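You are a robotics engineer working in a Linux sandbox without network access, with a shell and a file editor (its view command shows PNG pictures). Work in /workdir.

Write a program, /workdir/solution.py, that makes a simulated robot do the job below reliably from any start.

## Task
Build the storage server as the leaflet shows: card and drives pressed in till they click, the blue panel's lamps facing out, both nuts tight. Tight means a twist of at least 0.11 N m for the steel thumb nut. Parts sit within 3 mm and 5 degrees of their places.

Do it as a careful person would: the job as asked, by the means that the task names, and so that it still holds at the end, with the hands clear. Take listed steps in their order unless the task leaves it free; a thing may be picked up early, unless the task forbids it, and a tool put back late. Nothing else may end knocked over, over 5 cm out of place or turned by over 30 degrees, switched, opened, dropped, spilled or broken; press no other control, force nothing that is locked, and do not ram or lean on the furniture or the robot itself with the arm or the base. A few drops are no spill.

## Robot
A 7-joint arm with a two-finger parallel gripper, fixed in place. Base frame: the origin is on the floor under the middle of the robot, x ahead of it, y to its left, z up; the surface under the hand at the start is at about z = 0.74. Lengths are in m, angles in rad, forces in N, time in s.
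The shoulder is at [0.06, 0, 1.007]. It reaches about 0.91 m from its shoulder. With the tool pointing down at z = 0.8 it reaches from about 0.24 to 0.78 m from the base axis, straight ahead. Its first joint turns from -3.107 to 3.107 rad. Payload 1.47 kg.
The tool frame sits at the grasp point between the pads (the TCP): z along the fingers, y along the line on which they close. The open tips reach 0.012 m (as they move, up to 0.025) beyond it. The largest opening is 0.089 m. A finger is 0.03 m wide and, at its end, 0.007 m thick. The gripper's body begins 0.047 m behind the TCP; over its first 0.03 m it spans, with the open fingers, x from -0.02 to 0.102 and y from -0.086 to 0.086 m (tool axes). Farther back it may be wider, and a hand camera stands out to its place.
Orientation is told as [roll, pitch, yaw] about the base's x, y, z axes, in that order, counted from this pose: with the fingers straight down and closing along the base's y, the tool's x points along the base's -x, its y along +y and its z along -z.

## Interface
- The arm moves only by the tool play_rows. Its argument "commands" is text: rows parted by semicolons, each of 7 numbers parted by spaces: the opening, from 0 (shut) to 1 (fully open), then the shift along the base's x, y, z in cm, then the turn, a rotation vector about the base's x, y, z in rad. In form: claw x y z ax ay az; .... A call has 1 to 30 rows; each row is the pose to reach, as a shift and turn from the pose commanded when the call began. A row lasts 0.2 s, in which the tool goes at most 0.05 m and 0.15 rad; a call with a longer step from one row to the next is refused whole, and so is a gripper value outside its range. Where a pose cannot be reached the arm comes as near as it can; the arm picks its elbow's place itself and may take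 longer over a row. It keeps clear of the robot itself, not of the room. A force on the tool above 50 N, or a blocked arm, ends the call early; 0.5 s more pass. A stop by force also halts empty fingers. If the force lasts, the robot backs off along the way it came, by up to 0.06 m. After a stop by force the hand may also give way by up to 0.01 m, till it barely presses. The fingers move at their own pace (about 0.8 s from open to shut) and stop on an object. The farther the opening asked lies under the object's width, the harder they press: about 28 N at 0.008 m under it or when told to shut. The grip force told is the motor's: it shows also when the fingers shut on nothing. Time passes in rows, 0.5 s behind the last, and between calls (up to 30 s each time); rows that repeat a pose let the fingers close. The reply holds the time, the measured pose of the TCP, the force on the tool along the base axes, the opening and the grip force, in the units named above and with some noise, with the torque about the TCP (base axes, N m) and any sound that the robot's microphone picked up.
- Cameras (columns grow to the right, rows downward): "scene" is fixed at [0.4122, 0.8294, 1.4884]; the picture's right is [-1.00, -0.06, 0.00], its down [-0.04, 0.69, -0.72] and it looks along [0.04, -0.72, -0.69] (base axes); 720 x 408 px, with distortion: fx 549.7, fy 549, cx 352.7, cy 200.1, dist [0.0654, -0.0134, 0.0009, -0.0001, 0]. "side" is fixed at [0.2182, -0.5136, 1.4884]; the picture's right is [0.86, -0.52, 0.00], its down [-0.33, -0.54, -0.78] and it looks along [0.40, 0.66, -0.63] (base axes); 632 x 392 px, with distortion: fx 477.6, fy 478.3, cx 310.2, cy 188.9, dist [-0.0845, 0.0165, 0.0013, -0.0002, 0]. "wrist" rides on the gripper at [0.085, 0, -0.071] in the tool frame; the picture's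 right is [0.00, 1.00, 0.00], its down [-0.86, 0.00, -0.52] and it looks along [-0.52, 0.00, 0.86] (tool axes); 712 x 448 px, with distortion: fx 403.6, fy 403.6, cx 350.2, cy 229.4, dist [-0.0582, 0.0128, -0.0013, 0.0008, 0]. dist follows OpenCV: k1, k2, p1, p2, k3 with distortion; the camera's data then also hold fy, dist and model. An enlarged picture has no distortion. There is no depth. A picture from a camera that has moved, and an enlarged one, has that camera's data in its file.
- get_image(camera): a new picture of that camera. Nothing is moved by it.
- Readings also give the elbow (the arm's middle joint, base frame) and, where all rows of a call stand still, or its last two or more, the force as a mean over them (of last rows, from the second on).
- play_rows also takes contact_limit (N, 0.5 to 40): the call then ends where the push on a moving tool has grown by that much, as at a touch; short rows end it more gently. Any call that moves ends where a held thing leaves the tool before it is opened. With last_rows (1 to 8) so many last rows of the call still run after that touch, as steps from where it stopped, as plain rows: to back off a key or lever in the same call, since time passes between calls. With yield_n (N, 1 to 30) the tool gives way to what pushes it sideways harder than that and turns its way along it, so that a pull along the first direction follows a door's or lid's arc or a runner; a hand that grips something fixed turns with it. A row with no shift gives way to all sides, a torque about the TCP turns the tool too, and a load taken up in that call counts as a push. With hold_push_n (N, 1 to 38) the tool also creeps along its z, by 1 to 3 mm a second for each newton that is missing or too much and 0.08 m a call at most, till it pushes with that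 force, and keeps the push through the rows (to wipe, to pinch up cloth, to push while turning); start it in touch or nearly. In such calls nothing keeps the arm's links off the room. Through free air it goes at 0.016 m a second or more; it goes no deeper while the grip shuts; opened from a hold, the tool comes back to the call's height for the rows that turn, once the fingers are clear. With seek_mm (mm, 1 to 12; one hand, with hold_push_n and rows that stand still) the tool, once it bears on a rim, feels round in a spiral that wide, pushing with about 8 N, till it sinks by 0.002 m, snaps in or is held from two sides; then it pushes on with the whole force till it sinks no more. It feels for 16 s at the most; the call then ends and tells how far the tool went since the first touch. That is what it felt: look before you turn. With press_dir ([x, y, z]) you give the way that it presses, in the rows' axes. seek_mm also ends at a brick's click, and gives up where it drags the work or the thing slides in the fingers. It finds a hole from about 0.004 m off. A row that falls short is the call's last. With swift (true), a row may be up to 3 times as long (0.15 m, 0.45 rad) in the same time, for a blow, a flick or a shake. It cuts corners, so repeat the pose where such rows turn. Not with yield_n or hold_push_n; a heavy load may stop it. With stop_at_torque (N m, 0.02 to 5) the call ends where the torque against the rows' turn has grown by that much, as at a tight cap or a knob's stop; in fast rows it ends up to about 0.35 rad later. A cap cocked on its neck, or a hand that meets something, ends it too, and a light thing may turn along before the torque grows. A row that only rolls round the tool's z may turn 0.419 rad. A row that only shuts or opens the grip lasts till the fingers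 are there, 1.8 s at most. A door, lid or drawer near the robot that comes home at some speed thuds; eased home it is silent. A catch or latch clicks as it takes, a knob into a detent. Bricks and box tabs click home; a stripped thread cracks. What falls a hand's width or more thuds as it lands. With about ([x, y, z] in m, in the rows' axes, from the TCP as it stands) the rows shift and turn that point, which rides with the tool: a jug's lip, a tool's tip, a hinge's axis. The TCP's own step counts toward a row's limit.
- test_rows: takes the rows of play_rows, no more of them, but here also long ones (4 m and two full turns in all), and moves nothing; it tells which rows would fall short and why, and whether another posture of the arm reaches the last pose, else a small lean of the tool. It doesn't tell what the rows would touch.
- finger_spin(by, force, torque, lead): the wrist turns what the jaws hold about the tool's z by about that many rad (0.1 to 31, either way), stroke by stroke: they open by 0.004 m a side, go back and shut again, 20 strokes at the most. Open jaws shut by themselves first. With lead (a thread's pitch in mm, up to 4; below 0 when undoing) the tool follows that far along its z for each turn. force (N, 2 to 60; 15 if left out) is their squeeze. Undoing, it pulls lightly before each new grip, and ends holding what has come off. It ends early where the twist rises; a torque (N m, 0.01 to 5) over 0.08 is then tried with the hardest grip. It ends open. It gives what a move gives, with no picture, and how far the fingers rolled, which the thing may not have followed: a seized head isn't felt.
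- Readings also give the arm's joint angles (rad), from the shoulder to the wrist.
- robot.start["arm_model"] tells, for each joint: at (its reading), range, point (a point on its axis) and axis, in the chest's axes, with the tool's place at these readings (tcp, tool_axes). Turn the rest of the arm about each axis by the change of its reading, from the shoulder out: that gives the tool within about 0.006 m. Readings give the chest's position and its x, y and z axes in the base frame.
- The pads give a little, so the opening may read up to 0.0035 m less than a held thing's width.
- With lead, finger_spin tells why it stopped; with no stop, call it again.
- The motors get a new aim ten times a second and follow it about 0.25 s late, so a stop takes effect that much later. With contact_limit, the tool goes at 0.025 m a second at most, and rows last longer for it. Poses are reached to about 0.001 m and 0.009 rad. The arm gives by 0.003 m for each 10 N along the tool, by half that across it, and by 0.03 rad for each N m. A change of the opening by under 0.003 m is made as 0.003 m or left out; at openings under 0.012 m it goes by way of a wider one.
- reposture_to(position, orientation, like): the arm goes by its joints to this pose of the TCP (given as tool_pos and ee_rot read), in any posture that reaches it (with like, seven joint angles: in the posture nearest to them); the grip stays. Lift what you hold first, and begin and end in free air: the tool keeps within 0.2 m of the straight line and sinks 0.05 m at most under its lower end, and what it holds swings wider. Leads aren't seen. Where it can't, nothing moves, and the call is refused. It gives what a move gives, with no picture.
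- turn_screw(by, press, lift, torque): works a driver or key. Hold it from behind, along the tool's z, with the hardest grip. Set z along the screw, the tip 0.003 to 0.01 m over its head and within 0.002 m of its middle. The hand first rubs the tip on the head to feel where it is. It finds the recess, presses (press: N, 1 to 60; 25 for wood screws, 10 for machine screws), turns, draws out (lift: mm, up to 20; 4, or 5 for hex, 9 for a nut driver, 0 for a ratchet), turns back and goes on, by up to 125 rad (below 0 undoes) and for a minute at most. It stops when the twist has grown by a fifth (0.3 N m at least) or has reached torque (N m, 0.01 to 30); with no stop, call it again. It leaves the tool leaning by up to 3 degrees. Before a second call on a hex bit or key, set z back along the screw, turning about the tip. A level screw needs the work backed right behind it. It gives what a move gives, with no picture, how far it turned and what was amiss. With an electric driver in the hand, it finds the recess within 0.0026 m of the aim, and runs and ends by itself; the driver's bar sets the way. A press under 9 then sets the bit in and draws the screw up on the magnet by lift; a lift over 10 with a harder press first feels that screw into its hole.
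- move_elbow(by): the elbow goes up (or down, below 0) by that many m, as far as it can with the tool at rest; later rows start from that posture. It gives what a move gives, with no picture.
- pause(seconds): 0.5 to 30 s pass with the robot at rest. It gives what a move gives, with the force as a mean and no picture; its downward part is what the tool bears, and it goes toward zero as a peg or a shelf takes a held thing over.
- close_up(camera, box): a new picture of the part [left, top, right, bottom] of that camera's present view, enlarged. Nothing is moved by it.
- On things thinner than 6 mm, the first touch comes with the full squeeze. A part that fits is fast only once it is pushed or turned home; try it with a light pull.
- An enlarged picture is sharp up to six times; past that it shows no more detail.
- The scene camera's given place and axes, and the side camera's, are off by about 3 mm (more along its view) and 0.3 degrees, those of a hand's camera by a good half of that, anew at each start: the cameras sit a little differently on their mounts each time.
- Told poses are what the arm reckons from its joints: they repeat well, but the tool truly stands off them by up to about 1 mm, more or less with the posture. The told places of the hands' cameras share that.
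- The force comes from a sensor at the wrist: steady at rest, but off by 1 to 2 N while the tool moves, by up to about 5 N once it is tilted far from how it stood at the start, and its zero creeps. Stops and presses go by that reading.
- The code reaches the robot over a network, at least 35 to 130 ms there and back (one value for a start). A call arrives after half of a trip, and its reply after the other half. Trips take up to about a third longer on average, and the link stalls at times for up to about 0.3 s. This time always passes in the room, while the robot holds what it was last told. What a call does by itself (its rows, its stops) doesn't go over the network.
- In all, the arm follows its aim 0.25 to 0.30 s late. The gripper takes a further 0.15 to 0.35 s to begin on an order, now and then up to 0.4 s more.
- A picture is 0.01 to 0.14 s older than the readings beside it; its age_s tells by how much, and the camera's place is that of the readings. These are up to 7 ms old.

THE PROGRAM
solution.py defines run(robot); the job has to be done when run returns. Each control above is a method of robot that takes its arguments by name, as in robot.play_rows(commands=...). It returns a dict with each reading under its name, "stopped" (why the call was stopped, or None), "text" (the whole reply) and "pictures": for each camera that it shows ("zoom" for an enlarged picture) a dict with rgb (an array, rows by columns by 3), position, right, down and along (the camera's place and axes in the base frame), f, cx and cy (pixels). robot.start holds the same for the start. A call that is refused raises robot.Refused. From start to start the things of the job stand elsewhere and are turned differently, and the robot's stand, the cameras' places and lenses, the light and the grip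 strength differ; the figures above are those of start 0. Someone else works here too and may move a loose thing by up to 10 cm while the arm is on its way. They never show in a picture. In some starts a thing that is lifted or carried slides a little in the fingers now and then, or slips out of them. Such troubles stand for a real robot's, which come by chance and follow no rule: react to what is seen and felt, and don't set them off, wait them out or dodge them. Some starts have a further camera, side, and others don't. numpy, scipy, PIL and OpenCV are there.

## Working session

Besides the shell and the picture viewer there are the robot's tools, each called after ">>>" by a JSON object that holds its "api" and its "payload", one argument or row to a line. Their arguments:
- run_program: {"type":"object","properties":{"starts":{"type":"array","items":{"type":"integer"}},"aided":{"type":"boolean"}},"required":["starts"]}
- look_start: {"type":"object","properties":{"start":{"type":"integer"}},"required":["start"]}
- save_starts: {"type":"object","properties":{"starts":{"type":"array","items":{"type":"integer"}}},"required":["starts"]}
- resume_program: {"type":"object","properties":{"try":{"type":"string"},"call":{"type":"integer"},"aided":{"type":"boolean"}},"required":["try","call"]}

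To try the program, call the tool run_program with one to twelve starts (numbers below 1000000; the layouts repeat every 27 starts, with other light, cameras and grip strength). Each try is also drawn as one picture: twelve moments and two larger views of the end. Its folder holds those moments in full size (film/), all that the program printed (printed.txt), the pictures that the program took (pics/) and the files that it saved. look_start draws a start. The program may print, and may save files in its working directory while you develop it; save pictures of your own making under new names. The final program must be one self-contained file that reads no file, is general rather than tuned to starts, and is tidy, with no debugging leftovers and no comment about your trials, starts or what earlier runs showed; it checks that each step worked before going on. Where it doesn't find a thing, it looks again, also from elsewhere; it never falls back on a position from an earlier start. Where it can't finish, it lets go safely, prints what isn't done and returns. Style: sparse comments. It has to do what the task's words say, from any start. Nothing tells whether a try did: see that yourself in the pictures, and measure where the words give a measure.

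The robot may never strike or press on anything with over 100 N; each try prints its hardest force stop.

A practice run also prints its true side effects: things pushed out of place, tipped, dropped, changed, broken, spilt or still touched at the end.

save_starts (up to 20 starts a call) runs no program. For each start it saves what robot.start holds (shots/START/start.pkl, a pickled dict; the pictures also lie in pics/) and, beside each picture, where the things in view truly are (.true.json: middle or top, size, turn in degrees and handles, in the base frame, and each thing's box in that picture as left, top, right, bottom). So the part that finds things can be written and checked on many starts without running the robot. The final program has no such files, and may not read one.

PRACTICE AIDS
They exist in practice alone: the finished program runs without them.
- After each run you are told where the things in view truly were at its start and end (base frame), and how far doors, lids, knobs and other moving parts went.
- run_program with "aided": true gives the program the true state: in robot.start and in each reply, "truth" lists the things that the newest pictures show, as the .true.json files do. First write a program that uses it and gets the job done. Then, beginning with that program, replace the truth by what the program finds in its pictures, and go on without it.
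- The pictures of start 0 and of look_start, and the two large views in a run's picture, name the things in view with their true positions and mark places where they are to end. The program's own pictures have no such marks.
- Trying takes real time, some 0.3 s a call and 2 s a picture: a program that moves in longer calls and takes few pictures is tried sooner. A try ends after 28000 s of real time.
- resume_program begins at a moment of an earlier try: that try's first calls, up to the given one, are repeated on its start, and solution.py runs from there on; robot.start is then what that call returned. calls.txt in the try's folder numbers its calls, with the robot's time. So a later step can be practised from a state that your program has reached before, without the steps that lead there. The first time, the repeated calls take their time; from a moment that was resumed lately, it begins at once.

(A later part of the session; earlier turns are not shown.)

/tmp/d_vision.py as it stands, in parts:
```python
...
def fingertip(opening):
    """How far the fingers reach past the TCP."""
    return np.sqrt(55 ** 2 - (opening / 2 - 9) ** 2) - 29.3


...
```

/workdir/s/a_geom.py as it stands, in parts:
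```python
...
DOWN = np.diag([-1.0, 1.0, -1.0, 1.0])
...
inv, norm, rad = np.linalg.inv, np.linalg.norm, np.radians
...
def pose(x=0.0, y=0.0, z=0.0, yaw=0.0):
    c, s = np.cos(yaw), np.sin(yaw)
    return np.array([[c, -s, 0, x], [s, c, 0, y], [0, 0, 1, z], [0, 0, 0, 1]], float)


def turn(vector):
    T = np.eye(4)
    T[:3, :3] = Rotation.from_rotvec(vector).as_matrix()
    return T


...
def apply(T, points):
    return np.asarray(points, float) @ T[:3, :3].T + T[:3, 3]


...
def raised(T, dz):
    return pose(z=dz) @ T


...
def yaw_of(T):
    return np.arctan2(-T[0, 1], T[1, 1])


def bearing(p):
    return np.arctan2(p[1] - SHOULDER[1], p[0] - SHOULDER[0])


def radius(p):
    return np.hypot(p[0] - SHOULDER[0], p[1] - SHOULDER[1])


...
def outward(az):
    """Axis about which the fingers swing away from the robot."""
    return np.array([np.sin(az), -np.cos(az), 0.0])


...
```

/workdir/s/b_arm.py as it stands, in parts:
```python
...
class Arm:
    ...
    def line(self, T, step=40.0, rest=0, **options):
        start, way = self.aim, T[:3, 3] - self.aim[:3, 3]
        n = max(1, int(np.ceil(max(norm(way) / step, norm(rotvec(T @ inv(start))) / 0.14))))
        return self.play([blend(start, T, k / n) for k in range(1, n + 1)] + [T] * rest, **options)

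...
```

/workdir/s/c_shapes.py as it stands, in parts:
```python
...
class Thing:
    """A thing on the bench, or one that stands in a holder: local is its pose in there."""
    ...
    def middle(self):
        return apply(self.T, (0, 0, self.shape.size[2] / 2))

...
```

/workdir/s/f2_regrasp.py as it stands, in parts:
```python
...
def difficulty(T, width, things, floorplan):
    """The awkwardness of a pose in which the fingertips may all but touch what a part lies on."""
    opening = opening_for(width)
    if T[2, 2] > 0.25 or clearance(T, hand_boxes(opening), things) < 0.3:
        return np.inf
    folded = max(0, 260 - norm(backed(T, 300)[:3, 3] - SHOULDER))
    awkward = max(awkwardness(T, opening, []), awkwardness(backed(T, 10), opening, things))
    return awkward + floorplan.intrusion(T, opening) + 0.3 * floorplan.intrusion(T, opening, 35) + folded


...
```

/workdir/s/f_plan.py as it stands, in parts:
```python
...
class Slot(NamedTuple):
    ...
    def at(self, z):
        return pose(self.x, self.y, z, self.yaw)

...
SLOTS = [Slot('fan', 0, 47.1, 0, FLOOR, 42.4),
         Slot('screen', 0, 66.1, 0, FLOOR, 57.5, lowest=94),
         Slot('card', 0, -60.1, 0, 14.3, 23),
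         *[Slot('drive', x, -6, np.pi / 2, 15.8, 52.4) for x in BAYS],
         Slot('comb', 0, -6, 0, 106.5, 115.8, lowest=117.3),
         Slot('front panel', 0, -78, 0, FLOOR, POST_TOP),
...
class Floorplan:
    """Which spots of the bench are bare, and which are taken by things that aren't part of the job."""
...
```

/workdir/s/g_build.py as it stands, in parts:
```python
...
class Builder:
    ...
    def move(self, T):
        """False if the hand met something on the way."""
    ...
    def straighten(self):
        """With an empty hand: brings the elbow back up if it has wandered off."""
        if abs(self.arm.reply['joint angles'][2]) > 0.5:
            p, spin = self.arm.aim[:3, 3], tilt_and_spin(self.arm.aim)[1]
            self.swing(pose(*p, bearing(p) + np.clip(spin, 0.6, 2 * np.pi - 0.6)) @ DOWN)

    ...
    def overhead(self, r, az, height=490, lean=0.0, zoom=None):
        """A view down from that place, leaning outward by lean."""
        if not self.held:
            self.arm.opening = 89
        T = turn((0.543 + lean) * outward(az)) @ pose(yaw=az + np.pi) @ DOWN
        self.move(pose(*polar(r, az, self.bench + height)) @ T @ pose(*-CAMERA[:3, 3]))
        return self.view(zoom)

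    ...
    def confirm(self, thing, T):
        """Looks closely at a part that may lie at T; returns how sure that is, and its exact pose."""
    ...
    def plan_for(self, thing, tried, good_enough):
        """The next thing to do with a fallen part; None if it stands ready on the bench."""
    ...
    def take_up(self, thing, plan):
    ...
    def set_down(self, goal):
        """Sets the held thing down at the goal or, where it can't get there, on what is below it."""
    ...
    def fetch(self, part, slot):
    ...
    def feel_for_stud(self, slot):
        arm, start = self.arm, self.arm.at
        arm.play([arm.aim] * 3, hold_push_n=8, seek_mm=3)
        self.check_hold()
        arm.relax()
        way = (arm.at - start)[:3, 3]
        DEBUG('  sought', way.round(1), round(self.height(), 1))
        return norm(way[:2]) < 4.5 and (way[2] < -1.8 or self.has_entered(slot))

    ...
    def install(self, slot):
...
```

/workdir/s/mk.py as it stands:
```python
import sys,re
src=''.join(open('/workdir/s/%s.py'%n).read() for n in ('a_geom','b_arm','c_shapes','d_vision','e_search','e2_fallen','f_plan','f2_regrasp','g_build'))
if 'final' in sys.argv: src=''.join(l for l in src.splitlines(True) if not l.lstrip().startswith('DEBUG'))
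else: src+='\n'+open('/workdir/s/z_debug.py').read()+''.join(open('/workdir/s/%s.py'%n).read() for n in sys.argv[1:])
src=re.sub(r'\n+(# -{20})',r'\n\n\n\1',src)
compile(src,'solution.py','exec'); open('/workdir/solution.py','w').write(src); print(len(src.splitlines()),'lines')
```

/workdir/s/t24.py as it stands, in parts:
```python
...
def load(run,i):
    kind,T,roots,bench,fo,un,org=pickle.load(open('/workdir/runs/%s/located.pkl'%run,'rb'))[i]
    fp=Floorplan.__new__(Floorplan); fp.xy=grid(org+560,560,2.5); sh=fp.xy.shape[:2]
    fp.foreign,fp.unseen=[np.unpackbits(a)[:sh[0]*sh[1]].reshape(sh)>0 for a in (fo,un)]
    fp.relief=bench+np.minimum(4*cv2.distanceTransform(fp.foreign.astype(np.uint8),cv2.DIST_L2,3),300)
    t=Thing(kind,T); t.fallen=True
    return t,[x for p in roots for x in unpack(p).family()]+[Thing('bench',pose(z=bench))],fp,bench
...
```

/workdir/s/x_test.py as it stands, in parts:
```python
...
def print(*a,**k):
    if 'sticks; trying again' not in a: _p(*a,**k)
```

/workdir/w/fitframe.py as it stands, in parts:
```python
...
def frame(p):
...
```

View /workdir/w/fp291.png

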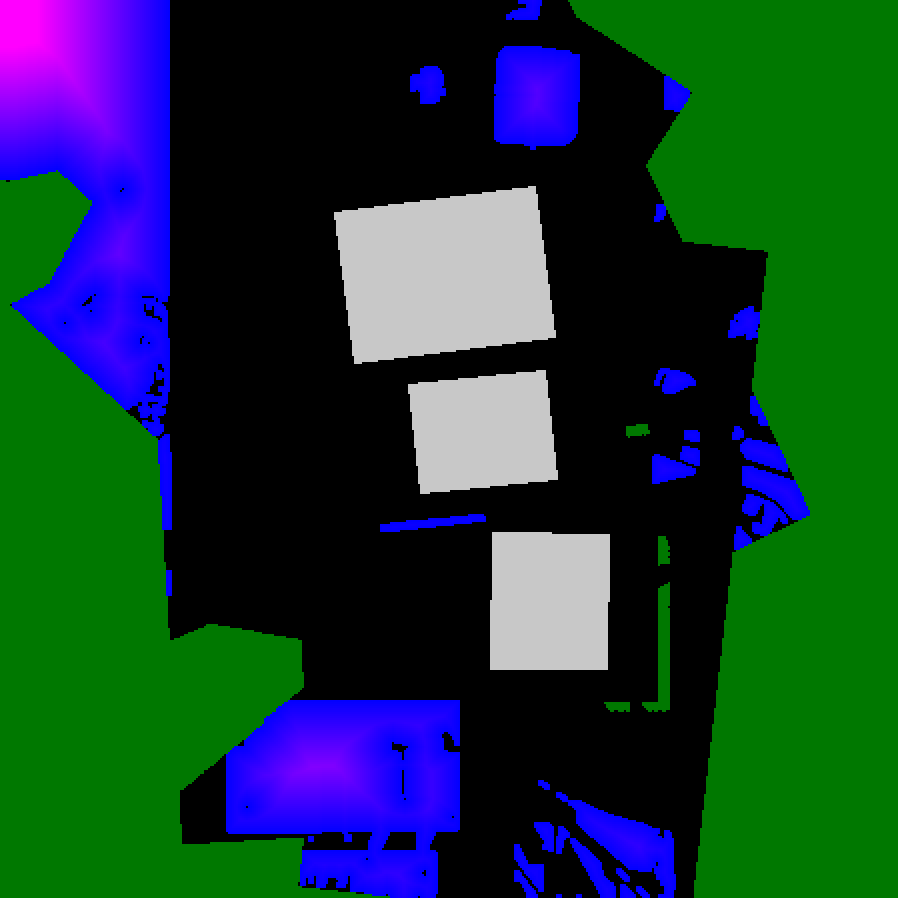

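```bash
cd /workdir/s; sed -i 's/0.3 \* floorplan.intrusion(T, opening, 35)/floorplan.intrusion(T, opening, 35) \/ 2/' f2_regrasp.py; grep -n "intrusion" f2_regrasp.py; cat > x_nut2.py <<'E'

def nut_truth(b,near):
    tr=[t for t in b.robot.get_image(camera='wrist').get('truth',[]) if 'nut' in t['name']]
    if not tr: return None
    t=min(tr,key=lambda t:norm(1000*np.array(t['centre'])-near)); return 1000*np.array(t['centre']),t['tilt']
def run(robot):
    import pickle,time
    robot.start.setdefault('pictures',{}).setdefault('scene',dict(position=[.4,.8,1.5],along=[0,-.7,-.7])); robot.start['pictures'].setdefault('wrist',robot.get_image(camera='wrist')['pictures']['wrist'])
    b=Builder(robot); arm=b.arm; arm.opening=0; b.heading=0.1
    d,Ts=pickle.load(open('/workdir/w/fp291.pkl','rb')); b.floorplan=Floorplan.__new__(Floorplan); b.floorplan.__dict__.update(d)
    b.mount=next(c for c in pickle.load(open('/workdir/w/nutcases.pkl','rb')) if c['run']=='057_start291')['mount']
    b.frame=Thing('frame',pose(644,93,740,rad(-83)))
    for s in SLOTS[:13]: Thing(s.kind,s.at(s.seat),b.frame)
    b.roots=[b.frame,Thing('drive rack',Ts[1]),Thing('panel rack',Ts[2]),Thing('nut',pose(528,107,740))]
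    nut=Thing('nut',pose(*arm.at[:2,3],890,yaw_of(arm.at))); b.held=nut; b.span=18; b.grip=inv(nut.T)@arm.at
    b.floorplan.roomiest=lambda t:np.array([527.,-104])
    t0=time.time(); lying=False
    for trial in range(4):
        if not lying:
            T=pose(520,-100,740+15)@turn(rad(58)*outward([0.2,-0.5,0.6,-0.1][trial]))@pose(yaw=np.pi-0.2)@DOWN@pose(z=-fingertip(18))
            b.move(raised(T,10)); arm.line(T,step=4,contact_limit=4); b.let_go()
            p=np.array([520,-100,748.])
        nut.fallen=True; b.straighten(); b.overhead(radius(p),bearing(p),350); p,tilt=nut_truth(b,p); nut.T=pose(*p[:2],740)
        m,nut.T=b.confirm(nut,nut.T); print(trial,'lies',p,tilt,'seen',round(m,2),nut.middle.round(1),nut.T[:3,2].round(2))
        plan=b.plan_for(nut,[],40)
        if plan is not None:
            print('  plan',round(plan.cost),'take',(nut.T@plan.grip)[:3,2].round(2),'put',(plan.goal@plan.grip)[:3,2].round(2),'goal',plan.goal[2].round(1),'in tool',(apply(inv(plan.grip),(0,0,9))-(0,0,fingertip(18))).round(1))
            lying=True
            try:
                if not b.take_up(nut,plan): continue
                print('  held',round(arm.width,1),nut_truth(b,arm.at[:3,3]))
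                def let_go():
                    print('  before release',nut_truth(b,arm.at[:3,3]),'tool off',(arm.at-plan.goal@b.grip)[:3,3].round(1))
                    robot.close_up(camera='wrist',box=[260,200,440,380]); Builder.let_go(b)
                b.let_go=let_go; b.set_down(plan.goal)
            except Astray as e: print(e)
            b.__dict__.pop('let_go',None)
            p,tilt=nut_truth(b,np.array([527,-104,748.])) or (p,90); print('  after',p,tilt,round(time.time()-t0)); lying=tilt>10
        else: lying=False
        if not lying:
            nut.fallen=False; nut.T=pose(*p[:2],740); b.roots.append(nut); b.fetch(nut,SLOTS[13])
    if not b.held:
        nut=b.roots[3]; b.fetch(nut,SLOTS[13])
    b.frame.T=pose(2,-3)@b.frame.T
    b.install(SLOTS[13]); print('installed',len(b.frame.parts),arm.reply['clock'])
E
python3 mk.py x_nut2
```

```text
104:    return awkward + floorplan.intrusion(T, opening) + floorplan.intrusion(T, opening, 35) / 2 + folded
2210 lines
```

>>> {"api": "resume_program", "payload": {
  "try": "057_start291",
  "call": 452,
  "aided": true
}}

```text
start 291: the program ran to its end; ended at 1541 s after 171 calls; force stops 0; side effects: none; picture: runs/060_start291/film.png
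truly, at the start (base frame, m): server frame middle [0.705, 0.087, 0.807], turned -83.0 degrees; server fan middle [0.703, 0.357, 0.788], turned -81.0 degrees; dust screen middle [0.717, 0.264, 0.796], turned -81.0 degrees; drive comb middle [0.48, 0.06, 0.748], turned 8.0 degrees; front panel middle [0.702, -0.126, 0.803], turned -90.0 degrees; vented panel middle [0.739, -0.126, 0.803], turned -90.0 degrees; side panel middle [0.776, -0.126, 0.803], turned -90.0 degrees; side panel middle [0.813, -0.126, 0.803], turned -90.0 degrees; server lid middle [0.584, -0.101, 0.754], turned 6.0 degrees; hard drive middle [0.601, 0.361, 0.798], turned -81.0 degrees; hard drive middle [0.608, 0.317, 0.798], turned -81.0 degrees; hard drive middle [0.614, 0.274, 0.798], turned -81.0 degrees; hard drive middle [0.621, 0.23, 0.798], turned -81.0 degrees; controller card middle [0.518, 0.281, 0.777], turned -81.0 degrees; steel thumb nut middle [0.573, 0.044, 0.747], turned 61.0 degrees; steel thumb nut middle [0.528, 0.107, 0.747], turned -86.0 degrees
truly, at the end (base frame, m): server frame middle [0.644, 0.093, 0.807], turned -83.0 degrees; front panel middle [0.567, 0.083, 0.807], turned -83.0 degrees; side panel middle [0.651, 0.033, 0.807], turned -173.0 degrees; side panel middle [0.637, 0.152, 0.807], turned -173.0 degrees; server lid middle [0.644, 0.092, 0.878], turned 97.0 degrees; steel thumb nut middle [0.559, 0.142, 0.874], turned -18.0 degrees; steel thumb nut middle [0.528, 0.107, 0.747], turned -86.0 degrees; drive holder middle [0.596, 0.29, 0.752], turned -82.0 degrees; panel holder middle [0.724, -0.107, 0.754], turned -90.0 degrees; server leaflet middle [0.931, 0.2, 0.873], turned -89.0 degrees; broken fan middle [0.57, 0.525, 0.746], turned -82.0 degrees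; scrap tray middle [0.705, 0.505, 0.753], turned -92.0 degrees; network card middle [0.527, -0.289, 0.778], turned -90.0 degrees
0 lies [524. -97. 747.] 0 seen 0.58 [523.2 -96.2 747. ] [ 0. -0.  1.]
1 lies [ 509. -100.  748.] 90 seen 0.44 [509.3 -99.8 748.8] [-0.93  0.37  0.  ]
  plan 56 take [ 0.54 -0.68 -0.5 ] put [-0.43 -0.25 -0.87] goal [  0.   -0.5   0.9 749.1] in tool [-8.9  1.  -5.1]
  held 20.0 (array([ 510., -100.,  789.]), 90)
  before release (array([ 527., -103.,  754.]), 32) tool off [ 0.3  0.6 -1.3]
  after [ 524. -101.  747.] 0 181
2 lies [518. -77. 748.] 90 seen 0.47 [517.4 -76.2 748.8] [-0.75  0.66  0.  ]
  plan 46 take [ 0.65 -0.57 -0.5 ] put [-0.43 -0.25 -0.87] goal [  0.   0.   1. 746.] in tool [-8.   0.  -3.4]
  held 16.8 (array([518., -77., 789.]), 90)
  before release (array([ 527., -104.,  751.]), 0) tool off [-0.1  0.3 -1.1]
  after [ 527. -104.  747.] 0 323
3 lies [511. -93. 748.] 90 seen 0.43 [510.8 -91.7 748.8] [-1.    0.02  0.  ]
  plan 54 take [ 0.5  -0.01 -0.87] put [ 0.43 -0.75 -0.5 ] goal [  0.   0.   1. 745.] in tool [-0.  -0.  -0.8]
  held 16.8 (array([511., -93., 788.]), 90)
  before release (array([ 528., -104.,  751.]), 0) tool off [ 0.   0.3 -0.7]
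  after [ 528. -105.  747.] 0 469
installed 14 1541.0
```

```bash
cd /workdir; cp s/old/final1.py solution.py; cut -c1-220 runs/060_start291/debug.txt
```

```text
## swing [ 597. -182. 1031.] [ 485. -107.  777.]
confirm 0.58 [-0. -0.  1.] [523.2 -96.2 747. ]
## 0 lies [524. -97. 747.] 0 seen 0.58 [523.2 -96.2 747. ] [ 0. -0.  1.]
  sight nut 0.51 [0.7 0.6 0. ] [-0.  0.  0.]
 grip nut 17.6 28.0 [ 0.4 -0.1  0.1] [-0.  2.  0.] [0.6 0.1 0.1] slack 246 [0.47 2.12]
## swing [ 643.  -73. 1030.] [489. -83. 777.]
confirm 0.44 [-1.   -0.01  0.  ] [509.3 -99.8 748.8]
## 1 lies [ 509. -100.  748.] 90 seen 0.44 [509.3 -99.8 748.8] [-0.93  0.37  0.  ]
##   plan 56 take [ 0.54 -0.68 -0.5 ] put [-0.43 -0.25 -0.87] goal [  0.   -0.5   0.9 749.1] in tool [-8.9  1.  -5.1]
 grip nut 20.0 27.9 [-0.4  0.1  0.1] [-1. -5.  1.] [ 0.3 -0.9  1. ] slack 370 [1.93 2.01]
 lift True [ 0.2  0.1 -0.4]
##   held 20.0 (([ 510., -100.,  789.]), 90)
##   before release (([ 527., -103.,  754.]), 32) tool off [ 0.3  0.6 -1.3]
##   after [ 524. -101.  747.] 0 181
## swing [ 491.  -89. 1030.] [549. -91. 783.]
  sight nut 0.52 [0.8 1.1 0. ] [-0.  0. -0.]
 grip nut 17.6 27.7 [ 0.2 -0.2 -0.3] [-4. -3.  0.] [0.2 0.  0.1] slack 246 [-0.04  1.85]
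## swing [ 527. -154. 1030.] [ 491. -120.  779.]
confirm 0.47 [-1.    0.09  0.  ] [517.4 -76.2 748.8]
## 2 lies [518. -77. 748.] 90 seen 0.47 [517.4 -76.2 748.8] [-0.75  0.66  0.  ]
##   plan 46 take [ 0.65 -0.57 -0.5 ] put [-0.43 -0.25 -0.87] goal [  0.   0.   1. 746.] in tool [-8.   0.  -3.4]
 grip nut 16.8 28.2 [ 0.2 -0.2  0.1] [ 3.  2. -1.] [ 0.5 -1.2  1.4] slack 383 [1.89 2.11]
 lift True [ 0.2 -0.1 -0.2]
##   held 16.8 (([518., -77., 789.]), 90)
##   before release (([ 527., -104.,  751.]), 0) tool off [-0.1  0.3 -1.1]
##   after [ 527. -104.  747.] 0 323
  sight nut 0.53 [0.6 0.8 0. ] [-0. -0.  0.]
 grip nut 17.6 27.9 [-0.3 -0.1  0.4] [-2.  2. -2.] [0.5 0.2 0.3] slack 242 [0.22 1.98]
## swing [ 646. -153. 1031.] [485. -96. 777.]
confirm 0.43 [-1.   -0.02  0.  ] [510.8 -91.7 748.8]
## 3 lies [511. -93. 748.] 90 seen 0.43 [510.8 -91.7 748.8] [-1.    0.02  0.  ]
##   plan 54 take [ 0.5  -0.01 -0.87] put [ 0.43 -0.75 -0.5 ] goal [  0.   0.   1. 745.] in tool [-0.  -0.  -0.8]
 grip nut 16.8 28.0 [-0.1 -0.6  0.1] [4. 1. 0.] [ 0.3 -0.6  0.9] slack 380 [0.14 0.67]
 lift True [0.1 0.  0.2]
##   held 16.8 (([511., -93., 788.]), 90)
##   before release (([ 528., -104.,  751.]), 0) tool off [ 0.   0.3 -0.7]
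##   after [ 528. -105.  747.] 0 469
## swing [ 548.  -61. 1030.] [509. -73. 774.]
  sight nut 0.52 [0.1 1.2 0. ] [-0.  0. -0.]
 grip nut 18.0 27.8 [-0.5 -0.3  0.2] [-4.  2. -4.] [0.7 0.1 0.2] slack 241 [-0.04  1.86]
  sight frame 0.49 [-0.8  2.2 -0.7] [-0. -3. -6.]
  settled [0. 0.] [ 0.3  0.3 -0. ] [3. 1. 4.] [0.25 0.04] 174
   !! 1376.5 ['the tool went since the first touch: [-0.0039, -0.0008, -0.0049]', 'stopped in row 3: it sank and bears again, or is held from two sides; the commanded pose is now the measured one'] [557. 142. 898.] w 16.
  sought [-3.9 -0.8 -4.8] 130.3
  spin ['chest axes: [[1.0, 0.0, 0.0], [0.0, 1.0, 0.0], [0.0, 0.0, 1.0]]', 'fingers rolled: 18.5', 'strokes: 7']
  spin ['chest axes: [[1.0, 0.0, 0.0], [0.0, 1.0, 0.0], [0.0, 0.0, 1.0]]', 'fingers rolled: 15.708', 'strokes: 6']
  spin ['fingers rolled: 3.718', 'strokes: 4', 'stopped: the twist at the wrist rose to the torque asked for']
  proud -0.8
## installed 14 1541.0
```

```bash
cd /workdir/s; sed -i 's/return norm(way\[:2\]) < 4.5 and/return norm(way[:2]) < 5 and/' g_build.py; python3 mk.py final; cp ../solution.py old/final2.py; diff old/final1.py old/final2.py; grep -c -i "debug\|pickle\|open(" ../solution.py; python3 -m pyflakes ../solution.py 2>&1 | head; md5sum ../solution.py
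```

```text
2106 lines
930a931,938
> def at_rest(T, things, bench):
>     """The pose of a nut, put square on what is under it if it is nearly so."""
>     middle, axis = apply(T, (0, 0, 7)), T[:3, 2]
>     square, height = (unit(axis * (1, 1, 0)), 8.8) if abs(axis[2]) < 0.7 else (np.sign(axis[2]) * UP, 7)
>     rise = foot(middle, things, bench)[2] + height - middle[2]
>     return raised(turned_about(T, middle, np.cross(axis, square)), rise) if axis @ square > 0.94 and abs(rise) < 6 else T
> 
> 
1146,1147c1154,1155
<     def intrusion(self, T, opening):
<         """How deep the hand and the wrist at T may be in foreign things."""
---
>     def intrusion(self, T, opening, margin=0):
>         """How deep the hand and the wrist at T, or the margin round them, may be in foreign things."""
1150c1158,1159
<         return max(0, (self.relief[self.cells(points)] - points[:, 2]).max())
---
>         points = points[:, None] + np.r_[np.zeros((1, 3)), circle(0, 0, 0, margin, 8)]
>         return max(0, (self.relief[self.cells(points.reshape(-1, 3))] - points[..., 2].ravel()).max())
1308c1317
<     return awkward + floorplan.intrusion(T, opening) + folded
---
>     return awkward + floorplan.intrusion(T, opening) + floorplan.intrusion(T, opening, 35) / 2 + folded
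1518,1520c1527,1533
<         view, before = view or self.view(), root.T
<         small = root.kind in ('nut', 'comb', 'lid')
<         match = fit(view, root, self.things(self.held), 8, 0 if root.kind == 'nut' else 0.06, ON_BENCH if small else NEAR)
---
>         view, before, fits = view or self.view(), root.T, []
>         spread = ON_BENCH if root.kind in LOOSE else NEAR
>         # a wide search is coarse, and may settle on the wrong edges
>         for shift, swing in ((2.5, 0.02), (5, 0.04), (8, 0.06)):
>             root.T = before
>             fits.append((fit(view, root, self.things(self.held), shift, swing * (root.kind != 'nut'), spread), root.T))
>         match, root.T = max(fits, key=lambda entry: entry[0])
1674a1688,1689
>         if thing.kind == 'nut':
>             T = at_rest(T, self.things(), self.bench)
1917a1933,1935
>     def has_entered(self, slot):
>         return self.height() < slot.mouth - 2.4
> 
1920a1939
>         goal = raised(T, max(slot.mouth - 5, slot.release) - start)
1922,1923c1941,1942
<             through = arm.line(raised(T, max(slot.mouth - 5, slot.release) - start), step=1, contact_limit=3)
<             if through or self.height() < slot.mouth - 2.4:
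---
>             through = arm.line(goal, step=1, contact_limit=3)
>             if self.has_entered(slot) or through and self.height() < slot.release + 4:
1926a1946,1947
>             # a stretched arm may stay some way behind its aim
>             goal = arm.aim if through else goal
1929c1950
<         return arm.wrench - zero
---
>         return None if slot.kind == 'nut' and self.has_entered(slot) else arm.wrench - zero
1938c1959
<             return 0.8 * force[:2] / norm(force[:2])
---
>             return 0.8 * unit(force[:2])
1950c1971
<             return None if slot.kind == 'nut' and self.feel_for_stud() else self.remedy(slot, wrench)
---
>             return None if slot.kind == 'nut' and self.feel_for_stud(slot) else self.remedy(slot, wrench)
1959,1960c1980,1981
<     def feel_for_stud(self):
<         arm = self.arm
---
>     def feel_for_stud(self, slot):
>         arm, start = self.arm, self.arm.at
1962d1982
<         found = 'it sank' in arm.text
1965c1985,1986
<         return found
---
>         way = (arm.at - start)[:3, 3]
>         return norm(way[:2]) < 5 and (way[2] < -1.8 or self.has_entered(slot))
2009c2030
<             if tight or 'hold nothing' in arm.text:
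---
>             if tight or arm.width < 15 or 'hold nothing' in arm.text:
0
python3.13: No module named pyflakes
801e28d4dfca27b06d7d86b53057624f  ../solution.py
```

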